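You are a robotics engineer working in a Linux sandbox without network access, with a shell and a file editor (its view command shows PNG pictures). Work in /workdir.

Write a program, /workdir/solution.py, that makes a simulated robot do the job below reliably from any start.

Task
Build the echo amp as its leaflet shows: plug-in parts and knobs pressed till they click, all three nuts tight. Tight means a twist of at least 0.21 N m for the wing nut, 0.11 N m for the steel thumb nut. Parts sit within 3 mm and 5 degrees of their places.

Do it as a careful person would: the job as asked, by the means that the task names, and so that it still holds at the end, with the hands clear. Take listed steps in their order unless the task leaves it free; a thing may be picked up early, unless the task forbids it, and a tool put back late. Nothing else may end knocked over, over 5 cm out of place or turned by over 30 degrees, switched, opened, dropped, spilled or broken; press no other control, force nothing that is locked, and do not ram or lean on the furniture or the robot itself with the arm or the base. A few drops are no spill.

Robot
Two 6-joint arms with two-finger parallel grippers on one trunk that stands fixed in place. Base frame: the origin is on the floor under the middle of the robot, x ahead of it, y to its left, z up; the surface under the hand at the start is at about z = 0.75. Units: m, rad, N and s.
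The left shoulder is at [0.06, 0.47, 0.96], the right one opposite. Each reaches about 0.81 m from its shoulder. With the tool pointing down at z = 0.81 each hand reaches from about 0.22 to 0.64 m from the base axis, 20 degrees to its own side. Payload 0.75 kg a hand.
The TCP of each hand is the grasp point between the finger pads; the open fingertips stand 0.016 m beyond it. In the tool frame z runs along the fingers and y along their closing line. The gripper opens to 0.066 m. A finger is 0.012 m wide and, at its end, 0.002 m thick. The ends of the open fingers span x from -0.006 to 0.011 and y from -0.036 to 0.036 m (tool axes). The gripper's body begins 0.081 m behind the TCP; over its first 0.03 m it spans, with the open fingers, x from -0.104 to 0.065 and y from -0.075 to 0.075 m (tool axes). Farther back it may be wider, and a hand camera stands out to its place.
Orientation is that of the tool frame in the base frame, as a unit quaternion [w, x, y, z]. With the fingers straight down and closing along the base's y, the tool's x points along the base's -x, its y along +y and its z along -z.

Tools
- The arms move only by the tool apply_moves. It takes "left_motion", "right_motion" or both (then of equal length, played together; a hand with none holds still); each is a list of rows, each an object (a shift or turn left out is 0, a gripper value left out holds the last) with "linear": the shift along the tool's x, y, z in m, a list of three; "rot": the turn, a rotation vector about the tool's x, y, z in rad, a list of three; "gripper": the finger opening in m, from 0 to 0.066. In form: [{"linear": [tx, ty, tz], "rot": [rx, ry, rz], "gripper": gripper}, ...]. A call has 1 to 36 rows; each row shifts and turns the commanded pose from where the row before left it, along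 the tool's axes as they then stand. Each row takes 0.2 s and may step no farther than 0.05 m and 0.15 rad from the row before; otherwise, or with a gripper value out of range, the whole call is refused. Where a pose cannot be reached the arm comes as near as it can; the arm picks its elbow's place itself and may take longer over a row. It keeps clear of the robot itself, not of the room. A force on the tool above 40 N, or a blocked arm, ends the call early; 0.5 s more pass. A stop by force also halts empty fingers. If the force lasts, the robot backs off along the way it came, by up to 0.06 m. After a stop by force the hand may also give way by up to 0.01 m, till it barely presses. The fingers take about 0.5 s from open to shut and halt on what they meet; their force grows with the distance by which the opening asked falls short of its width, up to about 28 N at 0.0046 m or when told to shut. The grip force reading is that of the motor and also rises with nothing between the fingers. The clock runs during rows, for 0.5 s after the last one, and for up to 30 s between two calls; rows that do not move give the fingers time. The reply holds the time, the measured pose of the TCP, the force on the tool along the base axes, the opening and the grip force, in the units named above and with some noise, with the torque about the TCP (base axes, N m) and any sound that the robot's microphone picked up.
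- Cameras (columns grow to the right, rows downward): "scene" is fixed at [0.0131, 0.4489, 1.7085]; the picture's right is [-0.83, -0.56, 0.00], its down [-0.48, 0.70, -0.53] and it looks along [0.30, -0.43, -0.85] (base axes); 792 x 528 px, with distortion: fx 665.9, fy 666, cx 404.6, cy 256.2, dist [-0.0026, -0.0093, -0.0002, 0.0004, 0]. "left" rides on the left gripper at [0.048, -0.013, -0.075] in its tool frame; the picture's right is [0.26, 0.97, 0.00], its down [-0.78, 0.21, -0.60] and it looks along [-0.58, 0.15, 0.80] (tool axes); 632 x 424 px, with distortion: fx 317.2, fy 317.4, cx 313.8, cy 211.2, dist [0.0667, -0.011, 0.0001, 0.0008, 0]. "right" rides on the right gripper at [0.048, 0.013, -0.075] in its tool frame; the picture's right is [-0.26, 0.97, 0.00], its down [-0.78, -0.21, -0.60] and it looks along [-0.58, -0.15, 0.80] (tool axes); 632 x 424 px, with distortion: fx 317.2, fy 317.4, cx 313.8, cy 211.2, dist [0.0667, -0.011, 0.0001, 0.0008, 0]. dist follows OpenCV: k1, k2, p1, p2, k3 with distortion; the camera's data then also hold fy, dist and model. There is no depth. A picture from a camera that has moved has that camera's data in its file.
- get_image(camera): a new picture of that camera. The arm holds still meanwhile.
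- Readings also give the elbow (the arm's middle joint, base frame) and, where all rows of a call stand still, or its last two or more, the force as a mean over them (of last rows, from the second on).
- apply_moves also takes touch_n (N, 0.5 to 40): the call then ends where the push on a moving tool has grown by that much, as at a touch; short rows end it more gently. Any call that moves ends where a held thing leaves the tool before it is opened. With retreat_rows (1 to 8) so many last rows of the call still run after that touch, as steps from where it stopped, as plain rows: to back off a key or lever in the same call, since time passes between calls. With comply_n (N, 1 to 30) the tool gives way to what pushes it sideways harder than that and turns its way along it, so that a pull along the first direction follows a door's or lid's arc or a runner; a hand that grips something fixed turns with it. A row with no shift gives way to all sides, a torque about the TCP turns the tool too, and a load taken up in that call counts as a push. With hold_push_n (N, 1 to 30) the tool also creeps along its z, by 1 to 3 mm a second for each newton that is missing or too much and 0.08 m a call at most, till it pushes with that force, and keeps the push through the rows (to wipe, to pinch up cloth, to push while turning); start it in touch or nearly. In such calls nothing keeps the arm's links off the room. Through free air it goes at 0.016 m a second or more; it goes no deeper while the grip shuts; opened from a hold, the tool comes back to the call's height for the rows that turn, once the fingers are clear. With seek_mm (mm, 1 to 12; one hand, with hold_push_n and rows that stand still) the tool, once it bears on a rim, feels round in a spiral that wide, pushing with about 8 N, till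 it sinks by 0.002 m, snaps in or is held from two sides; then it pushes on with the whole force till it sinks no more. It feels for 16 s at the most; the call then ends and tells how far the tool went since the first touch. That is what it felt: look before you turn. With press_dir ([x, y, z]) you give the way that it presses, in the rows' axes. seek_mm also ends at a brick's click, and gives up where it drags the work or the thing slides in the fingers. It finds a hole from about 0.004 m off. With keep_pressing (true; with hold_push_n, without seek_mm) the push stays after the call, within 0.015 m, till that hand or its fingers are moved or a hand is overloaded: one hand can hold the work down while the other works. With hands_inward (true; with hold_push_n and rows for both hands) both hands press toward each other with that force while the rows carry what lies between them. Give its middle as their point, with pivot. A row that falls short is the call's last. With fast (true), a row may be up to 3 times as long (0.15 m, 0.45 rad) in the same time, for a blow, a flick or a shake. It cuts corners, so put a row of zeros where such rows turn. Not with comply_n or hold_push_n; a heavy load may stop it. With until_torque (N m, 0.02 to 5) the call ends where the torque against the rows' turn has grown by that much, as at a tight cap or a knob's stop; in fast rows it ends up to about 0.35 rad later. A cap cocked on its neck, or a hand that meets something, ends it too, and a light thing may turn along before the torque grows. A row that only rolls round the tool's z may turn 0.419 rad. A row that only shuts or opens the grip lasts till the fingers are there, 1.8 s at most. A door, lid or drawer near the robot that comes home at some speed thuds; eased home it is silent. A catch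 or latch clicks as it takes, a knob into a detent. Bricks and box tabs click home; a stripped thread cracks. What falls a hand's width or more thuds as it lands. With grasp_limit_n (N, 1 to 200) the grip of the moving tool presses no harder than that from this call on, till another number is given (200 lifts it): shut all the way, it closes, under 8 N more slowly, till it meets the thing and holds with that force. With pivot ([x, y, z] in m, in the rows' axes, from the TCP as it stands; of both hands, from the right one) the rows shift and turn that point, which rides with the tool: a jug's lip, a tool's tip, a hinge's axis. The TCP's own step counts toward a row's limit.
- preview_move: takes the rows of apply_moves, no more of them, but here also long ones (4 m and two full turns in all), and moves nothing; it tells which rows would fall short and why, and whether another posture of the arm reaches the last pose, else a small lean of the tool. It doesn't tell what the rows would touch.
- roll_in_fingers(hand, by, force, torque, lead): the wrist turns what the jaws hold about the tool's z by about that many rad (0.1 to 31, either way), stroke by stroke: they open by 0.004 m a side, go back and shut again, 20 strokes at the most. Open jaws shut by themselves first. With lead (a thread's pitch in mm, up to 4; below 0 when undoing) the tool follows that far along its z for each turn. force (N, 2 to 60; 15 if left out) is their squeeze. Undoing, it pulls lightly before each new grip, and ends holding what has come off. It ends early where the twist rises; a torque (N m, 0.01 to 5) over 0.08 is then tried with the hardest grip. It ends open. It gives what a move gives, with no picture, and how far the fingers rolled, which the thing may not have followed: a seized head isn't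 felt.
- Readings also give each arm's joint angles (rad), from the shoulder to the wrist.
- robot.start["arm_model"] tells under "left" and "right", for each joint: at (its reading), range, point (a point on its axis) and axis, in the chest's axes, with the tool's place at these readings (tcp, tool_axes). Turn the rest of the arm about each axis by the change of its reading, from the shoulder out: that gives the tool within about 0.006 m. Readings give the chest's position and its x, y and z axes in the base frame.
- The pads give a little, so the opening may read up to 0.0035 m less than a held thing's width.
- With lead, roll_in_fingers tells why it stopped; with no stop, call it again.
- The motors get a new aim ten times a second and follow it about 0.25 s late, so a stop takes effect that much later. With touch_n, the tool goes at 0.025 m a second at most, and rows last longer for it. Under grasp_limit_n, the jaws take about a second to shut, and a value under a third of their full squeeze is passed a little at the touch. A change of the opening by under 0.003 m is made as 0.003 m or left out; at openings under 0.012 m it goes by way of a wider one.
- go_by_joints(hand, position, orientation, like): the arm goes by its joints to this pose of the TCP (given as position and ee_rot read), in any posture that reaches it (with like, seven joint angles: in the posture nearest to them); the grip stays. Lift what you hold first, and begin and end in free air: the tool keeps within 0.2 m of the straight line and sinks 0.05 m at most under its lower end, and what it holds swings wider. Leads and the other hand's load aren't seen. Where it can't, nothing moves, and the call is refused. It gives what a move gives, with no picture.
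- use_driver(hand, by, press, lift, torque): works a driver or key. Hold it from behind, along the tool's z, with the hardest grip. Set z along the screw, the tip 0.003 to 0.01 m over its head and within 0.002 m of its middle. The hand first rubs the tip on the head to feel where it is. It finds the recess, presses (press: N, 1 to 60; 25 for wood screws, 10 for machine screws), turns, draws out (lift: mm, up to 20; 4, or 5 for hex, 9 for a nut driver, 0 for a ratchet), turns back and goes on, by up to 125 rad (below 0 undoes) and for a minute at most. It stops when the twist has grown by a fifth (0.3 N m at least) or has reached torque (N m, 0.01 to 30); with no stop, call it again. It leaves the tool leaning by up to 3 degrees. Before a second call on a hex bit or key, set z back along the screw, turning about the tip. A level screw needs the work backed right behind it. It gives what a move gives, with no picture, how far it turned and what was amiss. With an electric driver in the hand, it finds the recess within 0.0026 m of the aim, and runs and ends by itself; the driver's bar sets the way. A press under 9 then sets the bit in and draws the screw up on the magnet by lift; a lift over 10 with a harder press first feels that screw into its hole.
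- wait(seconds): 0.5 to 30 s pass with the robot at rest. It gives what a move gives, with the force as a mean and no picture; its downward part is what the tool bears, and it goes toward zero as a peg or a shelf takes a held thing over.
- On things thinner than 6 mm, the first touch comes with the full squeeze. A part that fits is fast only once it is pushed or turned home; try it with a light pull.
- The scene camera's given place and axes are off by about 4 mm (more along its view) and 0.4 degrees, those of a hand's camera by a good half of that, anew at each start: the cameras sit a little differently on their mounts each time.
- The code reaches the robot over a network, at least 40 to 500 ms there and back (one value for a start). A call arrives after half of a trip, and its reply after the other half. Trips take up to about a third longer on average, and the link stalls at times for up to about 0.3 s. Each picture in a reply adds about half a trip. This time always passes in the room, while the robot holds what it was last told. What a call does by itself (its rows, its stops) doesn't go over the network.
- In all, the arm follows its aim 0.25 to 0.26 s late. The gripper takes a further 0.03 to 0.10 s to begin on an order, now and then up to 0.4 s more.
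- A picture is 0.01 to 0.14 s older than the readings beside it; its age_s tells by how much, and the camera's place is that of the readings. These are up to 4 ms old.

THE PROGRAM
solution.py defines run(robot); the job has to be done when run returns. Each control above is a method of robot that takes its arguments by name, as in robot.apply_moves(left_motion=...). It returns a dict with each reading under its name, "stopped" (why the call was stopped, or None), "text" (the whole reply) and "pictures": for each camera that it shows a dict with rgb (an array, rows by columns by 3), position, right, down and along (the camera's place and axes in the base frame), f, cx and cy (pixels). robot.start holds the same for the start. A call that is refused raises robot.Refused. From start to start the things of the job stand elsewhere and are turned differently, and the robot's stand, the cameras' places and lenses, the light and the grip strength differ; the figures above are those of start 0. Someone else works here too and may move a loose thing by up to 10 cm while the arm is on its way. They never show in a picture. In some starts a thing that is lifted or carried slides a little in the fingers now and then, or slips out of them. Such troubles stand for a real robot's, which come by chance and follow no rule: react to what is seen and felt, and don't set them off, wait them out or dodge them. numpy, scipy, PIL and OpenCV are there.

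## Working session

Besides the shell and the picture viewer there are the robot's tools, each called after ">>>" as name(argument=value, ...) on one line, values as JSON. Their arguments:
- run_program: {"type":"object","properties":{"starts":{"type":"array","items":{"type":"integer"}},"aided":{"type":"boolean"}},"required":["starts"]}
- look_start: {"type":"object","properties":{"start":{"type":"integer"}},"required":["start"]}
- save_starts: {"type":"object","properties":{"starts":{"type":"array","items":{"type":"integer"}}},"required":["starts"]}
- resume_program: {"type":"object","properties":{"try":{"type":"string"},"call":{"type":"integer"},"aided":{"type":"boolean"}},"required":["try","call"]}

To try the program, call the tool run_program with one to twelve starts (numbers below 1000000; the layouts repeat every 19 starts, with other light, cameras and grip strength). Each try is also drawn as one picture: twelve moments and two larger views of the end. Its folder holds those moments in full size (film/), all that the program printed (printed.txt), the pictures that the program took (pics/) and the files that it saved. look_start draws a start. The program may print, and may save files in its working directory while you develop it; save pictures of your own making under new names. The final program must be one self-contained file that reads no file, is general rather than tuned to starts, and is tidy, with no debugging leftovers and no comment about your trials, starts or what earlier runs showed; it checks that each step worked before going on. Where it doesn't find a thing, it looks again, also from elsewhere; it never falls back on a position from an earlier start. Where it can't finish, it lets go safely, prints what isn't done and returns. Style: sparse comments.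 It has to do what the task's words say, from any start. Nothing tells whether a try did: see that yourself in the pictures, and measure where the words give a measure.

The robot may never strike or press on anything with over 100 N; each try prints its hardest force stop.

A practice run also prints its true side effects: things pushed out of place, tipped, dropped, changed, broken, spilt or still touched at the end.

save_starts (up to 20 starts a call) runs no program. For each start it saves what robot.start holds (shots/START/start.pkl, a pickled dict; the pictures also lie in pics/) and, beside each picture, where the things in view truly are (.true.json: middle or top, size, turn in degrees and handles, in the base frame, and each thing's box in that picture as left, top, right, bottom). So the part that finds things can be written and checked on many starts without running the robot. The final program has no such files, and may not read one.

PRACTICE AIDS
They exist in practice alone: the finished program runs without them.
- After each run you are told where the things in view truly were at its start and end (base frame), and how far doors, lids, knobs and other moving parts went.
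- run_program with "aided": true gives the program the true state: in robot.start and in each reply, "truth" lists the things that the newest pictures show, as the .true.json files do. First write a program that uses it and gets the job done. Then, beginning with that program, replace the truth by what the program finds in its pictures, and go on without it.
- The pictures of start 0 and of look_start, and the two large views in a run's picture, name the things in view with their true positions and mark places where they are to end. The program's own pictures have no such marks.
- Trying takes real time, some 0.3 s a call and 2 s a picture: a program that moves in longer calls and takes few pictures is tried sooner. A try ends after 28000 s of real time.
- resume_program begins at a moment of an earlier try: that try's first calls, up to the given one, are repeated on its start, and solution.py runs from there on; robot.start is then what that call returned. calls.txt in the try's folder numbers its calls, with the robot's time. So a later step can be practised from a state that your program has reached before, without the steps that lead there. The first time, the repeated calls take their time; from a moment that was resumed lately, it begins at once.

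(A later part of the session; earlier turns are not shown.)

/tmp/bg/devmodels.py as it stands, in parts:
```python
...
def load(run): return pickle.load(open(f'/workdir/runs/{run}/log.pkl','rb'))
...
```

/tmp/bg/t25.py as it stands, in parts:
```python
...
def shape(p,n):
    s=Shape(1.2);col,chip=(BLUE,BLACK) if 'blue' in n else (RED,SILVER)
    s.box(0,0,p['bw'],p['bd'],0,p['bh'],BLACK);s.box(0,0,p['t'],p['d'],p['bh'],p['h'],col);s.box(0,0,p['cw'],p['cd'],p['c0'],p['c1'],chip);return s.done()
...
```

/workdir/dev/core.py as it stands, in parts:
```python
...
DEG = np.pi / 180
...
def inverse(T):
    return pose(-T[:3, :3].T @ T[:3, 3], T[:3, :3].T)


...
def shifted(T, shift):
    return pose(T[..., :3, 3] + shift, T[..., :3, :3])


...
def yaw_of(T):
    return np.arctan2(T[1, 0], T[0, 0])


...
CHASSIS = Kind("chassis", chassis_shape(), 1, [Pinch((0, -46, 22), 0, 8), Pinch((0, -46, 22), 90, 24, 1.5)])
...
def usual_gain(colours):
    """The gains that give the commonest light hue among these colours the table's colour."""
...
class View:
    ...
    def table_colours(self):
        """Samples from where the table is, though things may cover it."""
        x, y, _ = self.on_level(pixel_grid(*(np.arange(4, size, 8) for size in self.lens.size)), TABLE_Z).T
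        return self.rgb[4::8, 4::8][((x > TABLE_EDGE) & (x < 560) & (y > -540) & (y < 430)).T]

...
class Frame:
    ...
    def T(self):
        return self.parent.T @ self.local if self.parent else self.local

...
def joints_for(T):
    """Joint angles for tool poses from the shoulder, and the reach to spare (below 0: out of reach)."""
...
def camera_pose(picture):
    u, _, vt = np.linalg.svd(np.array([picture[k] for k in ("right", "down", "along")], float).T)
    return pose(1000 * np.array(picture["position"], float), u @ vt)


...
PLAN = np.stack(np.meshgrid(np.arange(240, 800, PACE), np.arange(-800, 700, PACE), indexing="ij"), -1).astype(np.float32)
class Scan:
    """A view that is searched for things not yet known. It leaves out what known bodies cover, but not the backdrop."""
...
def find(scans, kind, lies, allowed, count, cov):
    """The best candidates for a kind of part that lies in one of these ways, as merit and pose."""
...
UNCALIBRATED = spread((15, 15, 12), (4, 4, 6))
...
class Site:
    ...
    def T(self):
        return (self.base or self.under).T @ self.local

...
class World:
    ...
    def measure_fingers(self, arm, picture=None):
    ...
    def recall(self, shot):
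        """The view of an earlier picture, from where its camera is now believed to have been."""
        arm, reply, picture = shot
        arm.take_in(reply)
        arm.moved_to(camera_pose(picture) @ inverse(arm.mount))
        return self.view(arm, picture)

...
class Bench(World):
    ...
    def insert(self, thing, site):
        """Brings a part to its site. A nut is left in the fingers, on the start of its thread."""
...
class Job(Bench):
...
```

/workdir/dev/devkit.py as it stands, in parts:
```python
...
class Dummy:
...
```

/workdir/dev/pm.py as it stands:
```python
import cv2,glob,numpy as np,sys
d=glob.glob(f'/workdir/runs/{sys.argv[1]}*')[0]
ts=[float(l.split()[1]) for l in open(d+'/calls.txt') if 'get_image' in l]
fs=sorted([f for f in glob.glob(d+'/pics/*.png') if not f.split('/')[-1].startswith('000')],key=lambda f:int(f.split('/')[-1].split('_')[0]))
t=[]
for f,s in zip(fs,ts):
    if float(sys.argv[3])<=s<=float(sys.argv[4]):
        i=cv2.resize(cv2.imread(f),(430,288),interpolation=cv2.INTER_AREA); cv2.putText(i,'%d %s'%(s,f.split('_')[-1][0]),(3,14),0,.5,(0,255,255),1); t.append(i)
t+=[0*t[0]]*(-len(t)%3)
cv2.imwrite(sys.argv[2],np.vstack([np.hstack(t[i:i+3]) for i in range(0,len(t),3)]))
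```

```bash
cd /workdir/dev; sed -n 28,66p src/pA_job.py; ls -t t*.py | head -8; for f in $(ls -t t*.py | head -4); do echo "== $f"; cat $f; done; cat e16.py; cat devkit.py
```

```text
            for arm in self.arms:
                arm.pause()

    def toll(self, site, shifts):
        """How awkward it is for either arm to bring its part to a site, with the chassis shifted in these ways."""
        kind, room, tolls = site.kind, self.room(self.things), []
        for arm in self.arms:
            far = norm((site.T[:3, 3] + shifts - arm.shoulder)[:, :2]) + 20 * (kind is HOOD)
            handed = all(norm((thing.place - arm.shoulder)[:2]) > 700 for thing in self.all_of(kind))
            tolls.append((np.maximum(far - 550, 0) / 30) ** 2 + 50 * (site.torque > 0) * (far > 580)
                         + handed * (1.5 + kind.shape.radius / 25))
            if kind.shape.radius > 50 and self.all_of(kind):
                tools = kind.tools[(kind.fines < MAKESHIFT) & (tilt_of(kind.tools) > 2.4)]
                widths = kind.widths[(kind.fines < MAKESHIFT) & (tilt_of(kind.tools) > 2.4)]
                there = grasp_costs(room, arm, shifted(site.T, shifts)[:, None] @ tools, widths, 2.0).min(1)
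                here = grasp_costs(room, arm, self.all_of(kind)[0].T @ kind.tools, kind.widths, 0.3).min()
                tolls[-1] += 50 * np.isinf(there) + kind.shape.radius / 8 * np.isinf(here)
        return np.min(tolls, 0)

    def berth(self, chassis):
        """The shift of the chassis that brings its sites best into reach, and the loose things in its way."""
        shifts = np.array([(x, y, 0) for x in range(-220, 50, 10) for y in range(-150, 160, 10)], float)
        steps = np.linspace(0, 1, 13)[:, None, None, None]
        movable = [thing for thing in self.loose() if thing.kind.perch < 2]
        sole = apply(chassis.T, chassis.shape.footprint(0, 18))
        free = self.room(movable + [chassis]).free_radius(sole + steps * shifts[:, None]).min(2)
        clear = (free[2:] >= np.clip(free[0] - 1, 2, 10)).all(0) | ~shifts.any(1)
        shifts, hinders = shifts[clear], []
        cost = norm(shifts) / 80 + np.maximum(16 - free[-1, clear], 0) / 8 + 0.7 * shifts.any(1)
        cost += sum(self.toll(site, shifts) for site in self.sites)
        for thing in movable:
            points = apply(inverse(chassis.T), apply(thing.T, thing.shape.points) - steps * shifts[:, None])
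            gap = (np.abs(points[..., :2]) - chassis.shape.high[:2]).max(-1).min(2)
            hinders.append((gap < np.minimum(gap[0] - 1, 12)).any(0) | (gap[-1] < 14) & (thing.kind is not HOOD))
            cost += {TONE: 3, HOOD: 13}.get(thing.kind, 1) * hinders[-1]
        best = cost.argmin()
        print("   berth", shifts[best], round(cost[best], 1), [thing.name for thing, hinder in zip(movable, hinders) if hinder[best]])  # DEV
        return shifts[best], [thing for thing, hinder in zip(movable, hinders) if hinder[best]]

t59.py
t58.py
t57.py
t56.py
t55.py
t54.py
t53.py
t52.py
== t59.py
from devkit import *
import tracemalloc,resource,glob,io,contextlib
print('base',resource.getrusage(0).ru_maxrss//1024)
out={}
for run in ('075_start307','078_start318'):
  for f in sorted(glob.glob(f'/workdir/runs/{run}/s*.state'),key=lambda f:int(f.split('/s')[-1].split('_')[0])):
    n=f.split('/')[-1][:-6]
    if int(n[1:].split('_')[0]) in (1,16,18,19,20): continue
    b=offline(run,n);site=b.undone()[0]
    if site.part: continue
    th=b.pick(site)
    tracemalloc.start();t=time.time()
    with contextlib.redirect_stdout(io.StringIO()): w=b.plan(th,site)
    out[run,n]=w and (w[0].name,int(w[1]),np.round(w[2],4).tolist(),None if w[3] is None else np.round(w[3],3).tolist())
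    print(run,n,th.name,len(th.kind.grips),'peak MB',tracemalloc.get_traced_memory()[1]>>20,round(time.time()-t,1));tracemalloc.stop()
print('max',resource.getrusage(0).ru_maxrss//1024)
pickle.dump(out,open(sys.argv[1],'wb'))
== t58.py
from devkit import *
import inspect,textwrap
src=textwrap.dedent(inspect.getsource(Job.berth))
for run,name in [('075_start282','s1_0'),('075_start301','s1_0'),('069_start264','s1_0'),('067_start245','s1_0'),('078_start317','s1_0'),('078_start317','s2_0'),('075_start298','s2_0')]:
    b=offline(run,name)
    for c in (8,14,30):
        ns=dict(vars(core));exec(src.replace('HOOD: 8','HOOD: %d'%c),ns);print(run,name,c,end='');ns['berth'](b,b.chassis)
== t57.py
from devkit import *
import sys
b=offline('078_start317','s2_0')
ch=b.chassis;T0=ch.T;print(T0[:3,3],yaw_of(T0)/DEG)
for d in [(0,0),(10,0),(20,0),(0,-10),(10,-10),(-10,0),(10,10)]:
    ch.reset(None,shifted(T0,(*d,0)),HAULED)
    s,h=b.berth(ch)
    z=np.zeros((1,3))
    print(d,s,[t.name for t in h],[(x.kind.name[:4],round(float(b.toll(x,z)[0]),1),round(float(b.toll(x,s[None])[0]),1)) for x in b.sites if b.toll(x,z)[0]>2])
== t56.py
import glob,re,collections
rows=[];ok=collections.defaultdict(list)
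for d in sorted(glob.glob('/workdir/runs/06[3-9]_*')+glob.glob('/workdir/runs/075_*')):
    try: L=open(d+'/log.txt').read().split('\n')
    except: continue
    step=''
    for i,l in enumerate(L):
        if l.startswith('====='): step=' '.join(l.split()[2:])
        m=re.match(r'   left (\w+) \[\s*(\S+)\s+(\S+?)\s*\]',l)
        if m and step not in('ring transformer','clamp disc','tone board','main board','hood'):
            nxt=[]
            for x in L[i+1:i+8]:
                if x.startswith(('=====','PLAN','SAVED','FAIL')): break
                nxt.append(x)
            pr=[x for x in nxt if 'press' in x]
            if not pr and not any('|' in x for x in nxt): ok[step].append(float(m[3]))
            else: rows.append((step,'SNAP' if any('snap' in x for x in pr) else 'none',float(m[3]),float(m[2]),m[1],d[14:],[x[:75] for x in L[i-4:i] if 'seat' in x],pr[-1:] ))
import numpy as np
for k,v in ok.items(): print(k,len(v),np.round(np.percentile(v,[0,5,50,95,100]),2))
for r in sorted(rows): print(*r)
def run(robot): drive(robot)
import pickle,os,json,time,glob,io
import core
from core import *
np.set_printoptions(legacy="1.25",precision=2,suppress=True,linewidth=170)
KINDS={k.name:k for k in vars(core).values() if isinstance(k,Kind)}
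ALIAS={'amplifier chassis':'chassis','amplifier hood':'hood','steel thumb nut':'thumb nut','flat fuse':'fuse','blue player module':'blue module','red radio module':'red module'}
def kind_of(n):
    n=ALIAS.get(n,n)
    return KINDS.get(n) or (KNOB if 'knob' in n else None)
def truth_pose(t):
    k=kind_of(t['name']);R=about(Z,t['yaw']*DEG)
    if t['tilt']>45: R=R@about(X,np.pi/2)
    return pose(np.array(t['centre'])*1000-R@k.shape.middle,R)
def from_truth(b,truth):
    for t in truth:
        k=kind_of(t['name'])
        if k is None: print('unknown',t['name']);continue
        T=truth_pose(t)
        if abs(T[2,3]-750)<2.5 and t['tilt']<45 or k is CHASSIS: T[2,3]=750
        b.add(k,T,np.diag(np.r_[1,1,2 if k is CHASSIS else .3,.3*DEG,.3*DEG,1*DEG]**2))
NV=[0]
def snap(b,view,arm,tag=''):
    os.makedirs('views',exist_ok=True)
    pickle.dump(dict(tag=tag,hand=arm.name,pic={k:v for k,v in view.picture.items() if k!="slopes"},camera=view.camera,tool=arm.T,gap=arm.gap,time=arm.reply['time'],
        things=[(t.name,t.T,getattr(t.parent,'name',None)) for t in b.things],truth=b.robot.truth),open(f'views/{NV[0]:03d}.pkl','wb'));NV[0]+=1
_vi=View.__init__
def vi(self,picture,*a,**k): _vi(self,picture,*a,**k);self.picture=picture
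View.__init__=vi
_measure=World.measure;TXT=[]
def measure(self,view,arm,t,*a,**k):
    before=inverse(arm.camera.T)@t.T;t.fit=None
    ok=_measure(self,view,arm,t,*a,**k)
    d=twist_between(arm.camera.T@before,t.T)
    if t.fit and t.fit.count: TXT.append(f"|{t.name[:5]}{'' if ok else ' NO'} {t.fit.share:.2f}/{t.fit.count} {norm(d[:3]):.1f} {norm(d[3:])/DEG:.1f}")
    return ok
World.measure=measure
_view=World.view
def view(self,*a,**k): World.last=v=_view(self,*a,**k);return v
World.view=view
_look=World.look
def look(self,arm,*a,**k):
    TXT.clear();ok=_look(self,arm,*a,**k)
    print(f'  v{NV[0]} {arm.name[0]}'+''.join(TXT));snap(self,World.last,arm)
    return ok
World.look=look
_bear=World.bearings
def bearings(self,view,arm,*a):
    import sys
    if sys._getframe(1).f_code.co_name!='lift': return _bear(self,view,arm,*a)
    TXT.clear();ok=_bear(self,view,arm);print(f'  v{NV[0]} {arm.name[0]}'+''.join(TXT));snap(self,view,arm);return ok
World.bearings=bearings
def note(self,view,arm,txt): print(f'  v{NV[0]} {arm.name[0]}',txt);snap(self,view,arm)
World.note=note
class P(pickle.Pickler):
    def persistent_id(s,o):
        if o is s.robot: return 'robot'
        if isinstance(o,Kind): return 'K'+o.name
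        if isinstance(o,Shape):
            for k in KINDS.values():
                if k.shape is o: return 'S'+k.name
class U(pickle.Unpickler):
    def persistent_load(s,p): return s.robot if p=='robot' else KINDS[p[1:]] if p[0]=='K' else KINDS[p[1:]].shape
def save(b,name):
    for t in b.things: t.fit=None
    with open(name+'.state','wb') as f: p=P(f);p.robot=b.robot;p.dump(b)
    print('SAVED',name,'call',b.robot.calls,'t',max(a.reply['time'] for a in b.arms))
def restore(robot,path):
    with open(path,'rb') as f: u=U(f);u.robot=robot;return u.load()
class Counting:
    def __init__(s,robot,calls=0): s._r=robot;s.calls=calls;s.start=robot.start;s.Refused=robot.Refused;s.verbose=False;s.truth=None
    def __getattr__(s,n):
        f=getattr(s._r,n)
        def g(**k):
            s.calls+=1
            try: r=f(**k)
            except s.Refused as e: print('    REFUSED',s.calls,n,e,np.round(k.get('like',0),2));raise
            if r.get('truth'): s.truth=r['truth']
            extra=[l for l in r['text'].split('\n') if l and not l.startswith(('time','left_','right_','chest','truth','stops so far','stopped in','left joints allow','right joints allow'))] if n!='get_image' else []
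            if r.get('stopped') or extra: print(f'    #{s.calls} {n[:2]} t={r.get("time")}',(r.get("stopped") or '')[:90],[l[:150] for l in extra if not l.startswith('stopped (')])
            return r
        return g
def st(arm,goal=None,tag=''):
    s=f'  {tag} t={arm.reply["time"]} p={arm.place.round(1)} gap={arm.gap:.1f} gf={arm.reply[arm.name+"_gripper_force"]} F={arm.force} tq={arm.reply[arm.name+"_torque"]} lag={((arm.aim-arm.exact_joints())*1e3).round(0)}'
    if goal is not None: e=twist_between(goal,arm.T);s+=f' err={e[:3].round(1)} {(e[3:]/DEG).round(1)}'
    print(s)
_call=Arm.call
def call(self,control,**k):
    try: _call(self,control,**k)
    finally:
        r=self.reply
        with open('joints.log','ab') as f: pickle.dump(dict(hand=self.name,control=control,aim=self.aim.copy(),q=self.exact_joints(),F=self.force,tq=np.array(r[self.name+'_torque']),stop=r['stopped'],t=r['time'],T=self.T,held=getattr(self.held,'name',None),gap=self.gap),f)
Arm.call=call
def resume(robot,run,name,calls):
    robot=Counting(robot,calls);b=restore(robot,glob.glob(f'/workdir/runs/{run}*/{name}.state')[0]);return robot,b
def one(b,k,i=0): return b.all_of(k)[i]
def rel(thing,site,tag=''):
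    L=inverse(site)@thing.T;print(f'  {tag} rel {L[:3,3].round(2)} rot {(turn_vector(L[:3,:3])/DEG).round(1)}')
World.counts=0
class Dummy:
    calls=0;Refused=Exception
def offline(run,name): return restore(Dummy(),glob.glob(f'/workdir/runs/{run}*/{name}.state')[0])
def why(b,thing,T,arms=None,top=4):
    k=thing.kind;room=b.room([thing]);rows=[]
    for arm in arms or b.arms:
        for g,(G,w) in enumerate(zip(k.tools,k.widths)):
            P=T@k.turns@G;c=grasp_costs(room,arm,P,w,1.);sp=np.minimum(arm.spare_reach(P),arm.spare_reach(raised(P,40))+2);o=opening_for(w,3)
            for i in range(len(P)):
                p=P[i:i+1]
                if sp[i]>-10 and tilt_of(p[0])>124*DEG and abs(p[0,2,1])<.15:
                    cl=[room.above(p,BODY_POINTS,7)[0]-7]+[room.above(p,np.r_[x+(0,o/2,0),(x+(0,o/2,0))*(1,-1,1)],m)[0] for x,m in((TIP_POINTS,1),(SHANK_POINTS,3))]
                    rows.append((min(min(cl),sp[i]-14),f'     {arm.name[0]} g{g} w{w} lean {180-tilt_of(p[0])/DEG:.0f} cost {c[i]:.1f} spare {sp[i]:.0f} body/tip/shank {np.round(cl)}'))
    for _,r in sorted(rows,reverse=True)[:top]: print(r)
def wall(b,x): Room.stamp(b.ground,np.array([(xx,y,1500) for xx in (x,950) for y in (-900,800)]))

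_plan=Bench.plan
def keep(self,shots):
    pack=lambda p: dict(p,rgb=cv2.imencode('.png',p['rgb'])[1])
    start=dict(self.robot.start);start['pictures']={k:pack(p) for k,p in start['pictures'].items()}
    log=[dict(hand=a.name,reply={k:v for k,v in r.items() if k not in('pictures','text')},pic=pack(p),truth=[]) for a,r,p in shots]
    pickle.dump((start,log),open(f'tour{self.tours}.pkl','wb'))
Job.keep=keep

import sys,traceback,builtins
OUT=sys.stdout;SUM=[];NS=[0]
def where(e): return ' < '.join(f'{f.name}:{f.lineno}' for f in traceback.extract_tb(e.__traceback__)[::-1] if f.filename.endswith('core.py'))
_fill=Job.fill
def fill(self,site):
    i=self.sites.index(site)+2;save(self,f's{i}_{NS[0]}');print('=====',i,site.kind.name);self.step=i;_fill(self,site)
Job.fill=fill
_work=Job.work
def work(self):
    try:
        if getattr(self,'skip',False):
            self.skip=False
            for site in self.undone(): self.fill(site)
        else: _work(self)
    except Exception as e:
        NS[0]+=1;print('\nFAIL',repr(e),where(e));SUM.append(f'#{self.robot.calls} v{NV[0]} s{getattr(self,"step",0)} {str(e)[:55]} [{where(e)[:40]}]');save(self,f'f{NS[0]}')
        if NS[0]>=Job.most: raise KeyError('enough')
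        raise
Job.work=work;Job.most=11
_mr=Job.make_room
def make_room(self): print();save(self,f's1_{NS[0]}');_mr(self)
Job.make_room=make_room
def drive(robot,state=None,skip=True):
    t=time.time();sys.stdout=open('log.txt','w',buffering=1)
    try:
        if state: robot,b=resume(robot,*state);b.skip=skip;b.measure_fingers=lambda *a:None
        else: b=Job(Counting(robot))
        if state:
            del b.measure_fingers;Job.measure_fingers=lambda *a:None;b.robot.start=dict(b.robot.start,pictures=dict(left=None,right=None));Job.keep=lambda *a:None
            if not skip:
                for arm in b.arms:
                    if not arm.parked: b.free(arm)
        b.build()
        for arm in b.arms: b.park(arm)
    except Exception as e: SUM.append('CRASH '+repr(e)[:80]+where(e)[:60])
    finally: sys.stdout=OUT
    print('\n'.join(SUM[-7:]));print('undone',len(b.undone()),'wall',round((time.time()-t)/60),'cpu',round(time.process_time()))
def TRUE(b,thing):
    c=[t for t in b.robot.truth or [] if kind_of(t['name']) is thing.kind]
    if not c: return ''
    t=min(c,key=lambda t:norm(np.array(t['centre'])*1000-thing.middle));return f"T z{t['centre'][2]*1000:.1f} y{t['yaw']:.0f}"
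core.TRUE=TRUE
```

```bash
cd /workdir/dev; sed -n 330,420p src/p8_world.py; sed -n 45,150p src/p5_arm.py; cat sv.py; head -c 900 ../runs/080_start346/pics/001*.json; head -20 ../runs/080_start346/calls.txt; ls ../runs/080_start346/pics | head -40
```

```text
            self.track_down(shots, scans, mark)
        scans = self.scans(shots, loose)
        for thing in loose:
            if not self.confirm(shots, scans, thing):
                self.forget(thing)

    def search_sites(self, shots):
        """Looks whether lost parts stand at the sites that they were brought to."""
        for site in self.sites:
            if site.arm and not site.part and site.kind in self.missing():
                thing = self.add(site.kind, raised(site.T, 3 * (site.torque > 0)), spread((1, 1, 3), (1, 1, 10)))
                if self.confirm(shots, self.scans(shots, self.things), thing, 0.7) and site.miss(thing)[0] < 3:
                    site.adopt(thing, site.miss(thing)[1], SEATED)
                    site.done = not (site.clicks or site.torque) and site.miss(thing)[1] < 2
                else:
                    self.things.remove(thing)

    def search_decks(self, shots):
        """Looks for small parts that have fallen onto the amp."""
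        for deck in [thing for thing in self.things if thing.mounted and thing.kind in LARGE_MARKS]:
            lost = [kind for kind in self.missing() if kind in self.lost and kind.shape.radius < 30]
            scans = [DeckScan(self.recall(shot), self.bodies(), deck) for shot in shots if lost]
            for kind in lost:
                found = [find(scans, kind, raised(kind.poses([rest]), scans[0].level), True, 2, LYING + ROUGH)
                         for rest in kind.rests]
                guesses = [(merit + 0.2, scans[0].resting(kind, T), LYING) for merit, T in sum(found, [])]
                self.discover(shots, scans, kind, guesses)

    def take_stock(self, shots):
        """Finds the kit in the pictures of a tour, the large parts first, as they teach the arms' errors."""
        for arm in self.arms:
            arm.gain = usual_gain(np.vstack([self.recall(shot).table_colours() for shot in shots if shot[0] is arm]))
        if self.things:
            self.review(shots)
        if not self.things:
            self.anchor(shots)
            self.counts = 0
        for kind in self.missing():
            if kind.shape.radius > 50:
                scans = self.scans(shots)
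                self.discover(shots, scans, kind, self.candidates(shots, scans, kind))
        scans, earlier = self.scans(shots), self.counts
        self.chart(scans, earlier)
        for _ in range(2):
            for kind in self.missing():
                self.discover(shots, scans, kind, self.candidates(shots, scans, kind))
            self.chart(scans, earlier)
        self.search_sites(shots)
        self.search_decks(shots)
        self.in_vain = self.in_vain + 1 if self.missing() else 0

    def missing(self):
        return [kind for kind, count in KIT.items() if len(self.all_of(kind)) < count]


    u, _, vt = np.linalg.svd(np.array([picture[k] for k in ("right", "down", "along")], float).T)
    return pose(1000 * np.array(picture["position"], float), u @ vt)


class Arm(Frame):
    """An arm as the frame of its tool. Its state: joint offsets, joint sag and what those leave unexplained."""

    def __init__(self, robot, kalman, name):
        self.robot, self.kalman, self.name, self.parent = robot, kalman, name, None
        start = robot.start
        model, chest = start["arm_model"][name], 1000 * np.array(start["chest position"])
        self.shoulder = 1000 * np.array(model["point"][1]) + chest.round()
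        self.signs = np.array([-1, 1, 1, -1, 1, -1]) if name == "left" else np.ones(6)
        self.state = np.zeros(18)
        sag = np.array([0, 0.08, 0.2, 0.5, 0.5, 0]) * DEG
        self.slot = kalman.add(self, block_diag(np.eye(6) * (1.5 * DEG) ** 2, np.diag(sag ** 2), WOBBLE))
        self.held, self.hold, self.load, self.opening, self.gentle = None, None, 0.0, 66.0, False
        self.heard, self.parked = "", False
        self.read, self.q, self.lead, self.offset, self.gain = None, None, np.zeros(6), np.zeros(6), np.ones(3, np.float32)
        self.take_in(start)
        self.read = pose(1000 * np.array(model["tcp"]) + chest.round(), Rotation.from_matrix(
            np.array(model["tool_axes"]).T).as_matrix())
        self.mount = inverse(self.read) @ camera_pose(start["pictures"][name])
        self.aim = self.exact_joints()
        along = np.r_[self.mount[:3, Z], 0, 0, 0]
        self.camera = Frame(kalman, self, self.mount, spread(2.0, 0.25) + 3.5 ** 2 * np.outer(along, along))
        self.refresh()

    def take_in(self, reply):
        w, x, y, z = reply[f"{self.name}_ee_rot"]
        self.reply = reply
        self.q = np.array(reply[f"{self.name}_joint angles"])[[0, 1, 3, 4, 5, 6]] * self.signs
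        self.gap = 1000 * reply[f"{self.name}_finger_gap"]
        self.force = np.array(reply[f"{self.name}_contact_force"])
        self.moved_to(pose(1000 * np.array(reply[f"{self.name}_position"]), Rotation.from_quat([x, y, z, w]).as_matrix()))

    def moved_to(self, read):
        if self.read is not None:
            step = twist_between(self.read, read)
            self.forget(norm(step[:3]) / 150 + norm(step[3:]) / 1.5)
        self.read = read
        self.refresh()

    def forget(self, amount):
        kept, last = np.exp(-amount), slice(self.slot.stop - 6, self.slot.stop)
        self.state[12:] *= kept
        self.kalman.cov[last] *= kept
        self.kalman.cov[:, last] *= kept
        self.kalman.cov[last, last] += (1 - kept ** 2) * WOBBLE

    def torques(self, q):
        T, points, axes = chain(q)
        masses = [(points[2], 9, 2), (points[3], 6, 3), (apply(T, (-20, 0, -85)), 6, 6), (T[:3, 3], self.load, 6)]
        return sum(weight / 1000 * (axes * np.cross(at - points, -UP)).sum(1) * (np.arange(6) < carriers)
                   for at, weight, carriers in masses)

    def bend(self, q):
        return self.state[:6] + self.state[6:12] * self.torques(q)

    def twists(self, q):
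        T, points, axes = chain(q)
        return np.c_[np.cross(axes, T[:3, 3] - points), axes].T

    def refresh(self):
        unread = inverse(chain(self.q)[0]) @ shifted(self.read, -self.shoulder)
        self.local = nudged(shifted(chain(self.q + self.bend(self.q))[0] @ unread, self.shoulder), self.state[12:])

    def jacobian(self):
        J, twists = np.zeros((6, len(self.kalman.cov))), self.twists(self.q + self.bend(self.q))
        J[:, self.slot] = np.c_[twists, twists * self.torques(self.q), np.eye(6)]
        return J

    def correct(self, step):
        self.state += step
        self.refresh()

    def exact_joints(self):
        """The joint readings, made finer by the pose reading."""
        weight = np.r_[np.full(3, 1 / 0.04), np.full(3, 1 / 6e-4)]
        J = self.twists(self.q) * weight[:, None]
        miss = twist_between(shifted(chain(self.q)[0], self.shoulder), self.read) * weight
        return self.q + np.linalg.solve(J.T @ J + np.eye(6) / 3e-4 ** 2, J.T @ miss)

    def spare_reach(self, T):
        return joints_for(shifted(T, -self.shoulder))[1]

    def joints(self, T):
        """The joint readings at which the tool truly has this pose."""
        q = joints_for(shifted(nudged(T, -self.state[12:]), -self.shoulder))[0]
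        return q - self.bend(q)

    def trail(self, motion):
        return SAG + BAND * np.tanh(motion / 0.006) + self.lean_on(self.load * UP, self.place)

    def call(self, control, **arguments):
        reply = getattr(self.robot, control)(**arguments)
        self.take_in(reply)
        self.heard += "".join(line for line in reply["text"].splitlines() if line.startswith("heard"))
        if reply["stopped"] or "out of reach" in reply["text"]:
            self.aim, self.lead = self.exact_joints(), np.zeros(6)
        if reply["stopped"]:
            raise (Overloaded if "force" in reply["stopped"] else Stopped)(reply["stopped"])

    def follow(self, path, opening=None, **options):
        """Plays joint aims as rows; slowly with a load, and near full stretch, where friction reads as a large force."""
        aims, fastest = [self.aim], 0.8 if self.held else 1
from devkit import *
from sheet import sheet,lab
def load(n):
    start,log=pickle.load(open(sorted(glob.glob(f'/workdir/runs/*_start{n}/survey.pkl'))[-1],'rb'))
    for p in list(start['pictures'].values())+[e['pic'] for e in log]: p['rgb']=cv2.imdecode(p['rgb'],1)
    return start,log
if __name__=='__main__':
    import sys
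    start,log=load(sys.argv[1])
    sheet([lab(cv2.resize(e['pic']['rgb'][:,:,::-1],None,fx=.45,fy=.45,interpolation=cv2.INTER_AREA),i) for i,e in enumerate(log)],6)
    seen={}
    for e in log:
        for t in e['truth']: seen[(t['name'],tuple(t['centre']))]=t
    for t in seen.values():
        if not kind_of(t['name']): print({k:v for k,v in t.items() if k!='box'})
1 2.1 s apply_moves
2 3.6 s apply_moves
3 3.8 s get_image
4 5.7 s apply_moves
5 5.9 s get_image
6 8.1 s apply_moves
7 8.2 s get_image
8 10.2 s apply_moves
9 10.4 s get_image
10 12.6 s apply_moves
11 12.7 s get_image
12 14.5 s apply_moves
13 14.7 s get_image
14 16.6 s apply_moves
15 16.8 s get_image
16 18.8 s apply_moves
17 18.9 s get_image
18 22.7 s apply_moves
19 22.8 s get_image
20 24.8 s apply_moves
000_left.json
000_left.png
000_right.json
000_right.png
000_scene.json
000_scene.png
003_left.json
003_left.png
006_left.json
006_left.png
008_left.json
008_left.png
010_left.json
010_left.png
013_left.json
013_left.png
015_left.json
015_left.png
017_left.json
017_left.png
020_left.json
020_left.png
022_left.json
022_left.png
025_left.json
025_left.png
027_left.json
027_left.png
030_left.json
030_left.png
032_left.json
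032_left.png
034_left.json
034_left.png
038_right.json
038_right.png
041_right.json
041_right.png
043_right.json
043_right.pnghead: cannot open '../runs/080_start346/pics/001*.json' for reading: No such file or directory
```

```bash
cd /workdir/dev; cat src/p7*; python3 pm.py 080_start346 /tmp/a.png 0 66
```

```text
# ---------------------------------------------------------------- finding things

PACE = 2.0
CLUTTER = 12.0
PLAN = np.stack(np.meshgrid(np.arange(240, 800, PACE), np.arange(-800, 700, PACE), indexing="ij"), -1).astype(np.float32)


class Scan:
    """A view that is searched for things not yet known. It leaves out what known bodies cover, but not the backdrop."""

    def __init__(self, view, bodies, backdrop=()):
        self.view, self.bodies, self.level = view, list(backdrop), 0.0
        self.open = 1 - cv2.dilate(view.cover([]), np.ones((9, 9))).astype(np.float32)
        self.leave_out(bodies)

    def leave_out(self, bodies):
        self.bodies += bodies
        self.open *= 1 - cv2.dilate(self.view.cover(bodies), np.ones((5, 5)))

    def strangeness(self, shades):
        return strangeness(shades)

    def resemblance(self, shades, shape):
        """How much shades look like a body, and how much they speak against its edge being near."""
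        strange, like = self.strangeness(shades), likeness(shades, shape.colour)
        return strange * like, strange * (0.35 + 0.65 * like if shape.colour[3] > 0 else like)

    def resting(self, kind, T):
        return raised(kind.resting(raised(T, -self.level)), self.level)

    def plan(self, height):
        """The picture laid over the table's plan at this height: which cells it shows, and their shades."""
        camera, lens = np.float32(self.view.camera), self.view.lens
        drop, way = camera[Z, 3] - np.float32(TABLE_Z + height), PLAN - camera[:2, 3]
        local = way @ camera[:2, :3] - drop * camera[Z, :3]
        steep = way[..., X] ** 2 + way[..., Y] ** 2 < (1.5 * drop) ** 2
        seen = steep & (np.maximum(np.abs(local[..., X]), 1.5 * np.abs(local[..., Y])) < 1.1 * local[..., Z])
        pixels = np.full(PLAN.shape, -9, np.float32)
        pixels[seen] = lens.project(local[seen])
        shown = sample(self.open, pixels) > 0.99
        return shown, shade(sample(self.view.rgb, pixels)[shown] * self.view.gain)

    def window(self, shape, T, widen):
        """A coarse grid of pixels round a body, with their shades and whether they are open."""
        middle = apply(inverse(self.view.camera), apply(T, shape.middle))
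        pace = max(1.0, shape.radius * self.view.lens.focal[0] / middle[Z] / 18)
        half = int(widen * shape.radius * self.view.lens.focal[0] / middle[Z] / pace) + 4
        pixels = pixel_grid(*(u + pace * np.arange(-half, half + 1) for u in self.view.lens.project(middle)))
        return pixels, self.view.shades(pixels), sample(self.open, pixels)

    def stencil(self, shape, T, rays):
        """The body's colours in a window, its silhouette and a band round that."""
        _, index, colours = self.view.render(rays.reshape(-1, 3), [(shape, T)])
        inside = np.float32(index >= 0).reshape(rays.shape[:2])
        band = cv2.dilate(inside, np.ones((7, 7))) - cv2.dilate(inside, np.ones((3, 3)))
        return colours.reshape(*inside.shape, 4), inside, band

    def slide(self, shape, poses):
        """Shifts each pose along the table to where its silhouette fits best. Returns merits and poses."""
        pixels, shades, shown = self.window(shape, poses[0], 1.9)
        edge = len(pixels) // 5
        rays = self.view.rays(pixels[edge:-edge, edge:-edge])
        own, clutter = (np.float32(values * shown) for values in self.resemblance(shades, shape))
        found = []
        for T in poses:
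            colours, inside, band = self.stencil(shape, T, rays)
            weight = np.float32(inside * (0.25 + likeness(shade(colours), shape.colour)))
            merits = [cv2.matchTemplate(a, b, cv2.TM_CCORR) for a, b in
                      ((own, weight), (shown, weight), (clutter, band), (shown, band))]
            merits = merits[0] / (0.7 * merits[1] + 0.3 * weight.sum() + 1) - merits[2] / (merits[3] + 0.2 * band.sum() + 1)
            middle, best = apply(T, shape.middle), np.unravel_index(merits.argmax(), merits.shape)
            pixel = self.view.project(middle) + pixels[best] - pixels[edge, edge]
            found.append((merits.max(), shifted(T, self.view.on_level(pixel, middle[Z]) - middle)))
        return found

    def judge(self, shape, T):
        """How well the body explains its pixels, and how much of it is in sight."""
        pixels, shades, shown = self.window(shape, T, 1.05)
        colours, inside, band = self.stencil(shape, T, self.view.rays(pixels))
        strange = self.strangeness(shades)
        agreement = np.where(colours[..., 3] > 0, 0.3 + 0.7 * strange, strange) * likeness(shades, colours)
        clutter = self.resemblance(shades, shape)[1]
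        merit = np.average(agreement, weights=inside * shown + 1e-6) - np.average(clutter, weights=band * shown + 1e-6)
        return merit, (inside * shown).sum() / (inside.sum() + 1)

    def sharpness(self, shape, T):
        """How good a look this view gives of the body."""
        middle = apply(T, shape.middle)
        if not self.view.shows(middle):
            return 0.0
        pixels, _, shown = self.window(shape, T, 1.05)
        inside = self.stencil(shape, T, self.view.rays(pixels))[1]
        in_sight, size = (inside * shown).sum() / (inside.sum() + 1), np.sqrt(inside.sum()) * norm(pixels[0, 1] - pixels[0, 0])
        return in_sight ** 3 * size * unit(self.view.camera[:3, 3] - middle)[Z]


class DeckScan(Scan):
    """A view in which the flat top of a known thing is searched instead of the table."""

    def __init__(self, view, bodies, deck):
        super().__init__(view, [], bodies)
        self.colour, self.level = deck.shape.colour, deck.place[Z] + deck.shape.deck - TABLE_Z
        rays = view.rays(pixel_grid(*(np.arange(1.5, size, 4) for size in view.lens.size)))
        heights = view.camera[Z, 3] + rays[..., Z] * view.render(rays.reshape(-1, 3), bodies)[0].reshape(rays.shape[:2])
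        self.open *= cv2.resize(np.float32(np.abs(heights - TABLE_Z - self.level) < 1.5), self.open.shape[::-1])

    def strangeness(self, shades):
        return 1 - likeness(shades, self.colour)


def seeds(scans, shape, height, allowed, count):
    """Points of the table where a patch of the body's colour and size shows."""
    sums = np.zeros((3, *PLAN.shape[:2]), np.float32)
    for scan in scans:
        shown, shades = scan.plan(height)
        sums[:, shown] += (*scan.resemblance(shades, shape), np.ones(len(shades)))
    size = 0.3 * np.sqrt(np.sort(shape.high - shape.low)[1:].prod()) / PACE
    own, clutter = (cv2.GaussianBlur(sums[k], (0, 0), sigma) / (cv2.GaussianBlur(sums[2], (0, 0), sigma) + 0.2)
                    for k, sigma in ((0, size), (1, 2.2 * size)))
    merit = allowed * own * (1 - clutter) ** 3
    peaks = np.argwhere((merit == cv2.dilate(merit, np.ones((7, 7)))) & (merit > 0.005))
    return [np.r_[PLAN[i, j], TABLE_Z] for i, j in sorted(peaks, key=lambda peak: -merit[tuple(peak)])[:count]]


def best_scans(scans, shape, T, count):
    sharpness = np.array([scan.sharpness(shape, T) for scan in scans])
    return [k for k in np.argsort(-sharpness)[:count] if sharpness[k] > 0.15 * sharpness.max()]


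def swivelled(T, shape, angle=np.pi):
    middle = apply(T, shape.middle)
    return shifted(spin(angle) @ shifted(T, -middle), middle)


def examine(scans, shape, T, cov):
    """Fits a guess to these views. Returns its merit and its pose."""
    for scan in scans:
        fit = scan.view.track(shape, T, cov, scan.bodies, 14 if shape.radius > 50 else 6)
        if fit.share > 0.45:
            T, cov = fit.T, np.linalg.inv(np.linalg.inv(cov) + 0.1 * fit.share ** 8 * fit.info)
    rows = []
    for scan in scans:
        fit = scan.view.track(shape, T, spread(1.5, 0.7), scan.bodies)
        rows.append((*scan.judge(shape, fit.T), fit.share))
    colours, in_sight, edges = np.transpose(rows)
    return (colours + edges) @ in_sight ** 2 / (in_sight @ in_sight + 0.15), T


def leads(scans, shape, lies, allowed, count):
    """For each likely spot its best views, and for the first two of these the poses that suit them."""
    for point in seeds(scans, shape, apply(lies[-1], shape.heart)[Z], allowed, count):
        poses = shifted(lies, point)
        near = [scans[k] for k in best_scans(scans, shape, poses[0], 4)]
        guesses = [sorted(scan.slide(shape, poses), key=first, reverse=True)[:3] for scan in near[:2]]
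        if guesses and max(guess[0][0] for guess in guesses) > 0:
            yield near, np.array([[T for _, T in guess] for guess in guesses])


def find(scans, kind, lies, allowed, count, cov):
    """The best candidates for a kind of part that lies in one of these ways, as merit and pose."""
    shape, found = kind.shape, []

    def best_of(near, poses):
        return max((examine(near, shape, T, cov) for T in poses), key=first)

    tried = [(best_of(near, poses[:, 0])[0], near, poses.reshape(-1, 4, 4))
             for near, poses in leads(scans, shape, lies, allowed, count if shape.radius > 50 else 4 * count + 4)]
    for _, near, poses in sorted(tried, key=first, reverse=True)[:count]:
        best = best_of(near, poses)
        for _ in range(3 if best[0] > 0.5 else 0):
            rest = near[0].resting(kind, best[1])
            near = [scans[k] for k in best_scans(scans, shape, rest, 4)] or near
            before, best = best[0], best_of(near, [rest, swivelled(rest, shape)] if len(kind.turns) == 1 else [rest])
            if best[0] < before + 0.04:
                break
        found.append(best)
    return sorted(found, key=first, reverse=True)


def find_askew(scans, kind, rest, allowed, cov):
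    """Candidates for a part that lies on top of other things, tipped away from this rest."""
    shape, guesses, found = kind.shape, [], []

    def overlap(near, T):
        sunk = max(TABLE_Z - 3 - apply(T, shape.points)[:, Z].min(), 0)
        return np.mean([scan.judge(shape, T)[0] for scan in near]) - sunk / 50

    def tipped(T, steps):
        middle = apply(T, shape.middle)
        return nudged(pose(middle), steps * (8, 8, 8, 0.25, 0.25, 0.25)) @ shifted(T, -middle)

    for height in (7, 27):
        for near, poses in leads(scans, shape, raised(kind.poses([rest]), height), allowed, 2):
            guesses.append(max(((overlap(near, T), near, T) for T in poses.reshape(-1, 4, 4)), key=first))
    for _, near, guess in sorted(guesses, key=first, reverse=True)[:2]:
        steps = minimize(lambda steps: -overlap(near, tipped(guess, steps)), np.zeros(6), method="Nelder-Mead",
                         options={"initial_simplex": np.eye(7, 6) - 0.15, "maxfev": 250}).x
        T = examine(near, shape, tipped(guess, steps), cov)[1]
        found += [examine(near, shape, T @ spin(angle), cov) for angle in (0, np.pi)]
    return found


def morph(cells, operation, size):
    disc = cv2.getStructuringElement(cv2.MORPH_ELLIPSE, (int(size / PACE) | 1,) * 2)
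    return cv2.morphologyEx(cells.astype(np.uint8), operation, disc) > 0


def patch_areas(cells):
    """For each marked cell, the area of the patch that it belongs to."""
    _, labels, stats, _ = cv2.connectedComponentsWithStats(cells.astype(np.uint8))
    return cells * stats[labels, cv2.CC_STAT_AREA] * PACE ** 2


def tally(scans):
    """For each cell of the plan, how often it shows, and how often as bare table."""
    counts = np.zeros((2, *PLAN.shape[:2]))
    for scan in scans:
        cells, shades = scan.plan(2)
        counts[:, cells] += np.ones(len(shades)), 1 - strangeness(shades)
    return counts


def relief(shown, bare, bodies):
    """Heights over the plan of what is no part of the kit: low clutter, the leaning leaflet and the wall."""
    areas = patch_areas(morph(bare > 0.5 * shown, cv2.MORPH_OPEN, 26))
    clear = np.argwhere(areas > 0.15 * areas.max())
    table, known = np.zeros((2, *PLAN.shape[:2]), np.uint8)
    cv2.fillConvexPoly(table, cv2.convexHull(clear[:, ::-1].astype(np.int32)), 1)
    for shape, T in bodies:
        corners = (apply(T, np.vstack(shape.hulls))[:, :2] - PLAN[0, 0]) / PACE
        cv2.fillConvexPoly(known, cv2.convexHull(corners[:, ::-1].round().astype(np.int32)), 1)
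    odd = patch_areas((bare < 0.3 * shown) & (table > 0) & ~morph(known, cv2.MORPH_DILATE, 8)) > 50
    tall = odd & morph(morph(odd, cv2.MORPH_OPEN, 66), cv2.MORPH_DILATE, 30)
    behind = np.maximum.accumulate(tall & (PLAN[..., X] > 400), axis=0).cumsum(0) * PACE
    heights = np.where(table > 0, TABLE_Z + CLUTTER * odd, TABLE_Z - 1)
    heights = np.maximum(heights, (behind > 0) * (TABLE_Z + np.minimum(CLUTTER + behind / 0.215, 320)))
    heights[0], heights[int(np.percentile(clear[:, 0], 99)):] = TABLE_Z - 1, 1500
    return heights.astype(np.float32)
```

>>> save_starts(starts=[346])

```text
shots/346: start.pkl, pics/000_scene.true.json, pics/000_right.true.json, pics/000_left.true.json
```

```bash
cd /workdir/dev; cat > rp.py <<'EOF'
from devkit import *
def job(n):
    r=Dummy();r.start=pickle.load(open(f'/workdir/shots/{n}/start.pkl','rb'));r.truth=None
    b=Job(r)
    for arm in b.arms: b.measure_fingers(arm,r.start['pictures'][arm.name])
    return b
def tour(b,run,t0,t1):
    d=glob.glob(f'/workdir/runs/{run}*')[0]
    ts=[float(l.split()[1]) for l in open(d+'/calls.txt') if 'get_image' in l]
    fs=sorted([f for f in glob.glob(d+'/pics/*.json') if not f.split('/')[-1].startswith('000')],key=lambda f:int(f.split('/')[-1].split('_')[0]))
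    shots=[]
    for f,t in zip(fs,ts):
        if not t0<=t<=t1: continue
        p=json.load(open(f));p['rgb']=cv2.imread(f[:-5]+'.png')[:,:,::-1].copy()
        arm=b.arms['right' in f]
        read=camera_pose(p)@inverse(arm.mount);q=joints_for(shifted(read,-arm.shoulder))[0]*arm.signs
        x,y,z,w=Rotation.from_matrix(read[:3,:3]).as_quat();n=arm.name
        reply={n+'_ee_rot':[w,x,y,z],n+'_joint angles':np.insert(q,2,0),n+'_finger_gap':.066,n+'_contact_force':[0,0,0],n+'_position':read[:3,3]/1000,'time':t}
        shots.append((arm,reply,p))
    return shots
EOF
cat > t60.py <<'EOF'
from rp import *
b=job(346);shots=tour(b,'080_start346',0,66);print(len(shots))
for arm in b.arms:
    arm.gain = usual_gain(np.vstack([b.recall(shot).table_colours() for shot in shots if shot[0] is arm]));print(arm.gain)
for i,shot in enumerate(shots):
    scan=Scan(b.recall(shot),[])
    print(i,shot[0].name,[(round(m,2),T[:3,3].round(),round(yaw_of(T)/DEG)) for m,T in find([scan],CHASSIS,CHASSIS.usual,PLAN[...,X]<640,2,UNCALIBRATED)])
EOF
time python3 t60.py; python3 - <<'EOF'
import cv2
i=cv2.imread('/tmp/a.png');print(i.shape)
import numpy as np
t=[i[r*288:(r+1)*288,c*430:(c+1)*430] for r in range(i.shape[0]//288) for c in range(3)]
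t=[cv2.resize(x,(258,173),interpolation=cv2.INTER_AREA) for x in t];t+=[0*t[0]]*(-len(t)%5)
cv2.imwrite('/tmp/a.png',np.vstack([np.hstack(t[k:k+5]) for k in range(0,len(t),5)]))
EOF
```

```text
24
[1.16 1.22 1.29]
[1.94 1.88 1.63]
0 left [(0.51, array([437., -42., 750.]), -75), (0.26, array([442., 516., 750.]), -120)]
1 left [(0.97, array([421., -38., 747.]), -87), (0.36, array([591.,  69., 750.]), 90)]
2 left [(0.49, array([330., 478., 750.]), 60), (0.33, array([672.,  72., 738.]), -15)]
3 left [(0.37, array([284., 530., 750.]), -105), (0.24, array([484., 492., 750.]), 0)]
4 left [(0.14, array([510., 502., 750.]), -15)]
5 left [(0.26, array([500., 496., 750.]), 180), (0.07, array([461., 568., 750.]), -90)]
6 left []
7 left [(0.31, array([442., -36., 750.]), -75), (0.24, array([485.,  -3., 750.]), -45)]
8 left [(0.57, array([393., 472., 756.]), -1)]
9 left [(0.38, array([420., 521., 750.]), -30), (0.35, array([509., 521., 750.]), 75)]
10 left [(0.3, array([539., 502., 750.]), 180), (0.27, array([453., 552., 750.]), -75)]
11 left [(0.32, array([474., -51., 750.]), -90), (0.27, array([717.,  72., 750.]), 180)]
12 left [(0.73, array([ 451., -102.,  750.]), -90), (0.32, array([ 533., -103.,  750.]), 180)]
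13 left [(0.37, array([438., -64., 760.]), -89), (0.36, array([645.,  57., 750.]), 90)]
14 right []
15 right []
16 right []
17 right []
18 right []
19 right []
20 right []
21 right []
22 right []
23 right []
(2304, 1290, 3)
real	0m8.398s
user	0m8.457s
sys	0m0.096s
```

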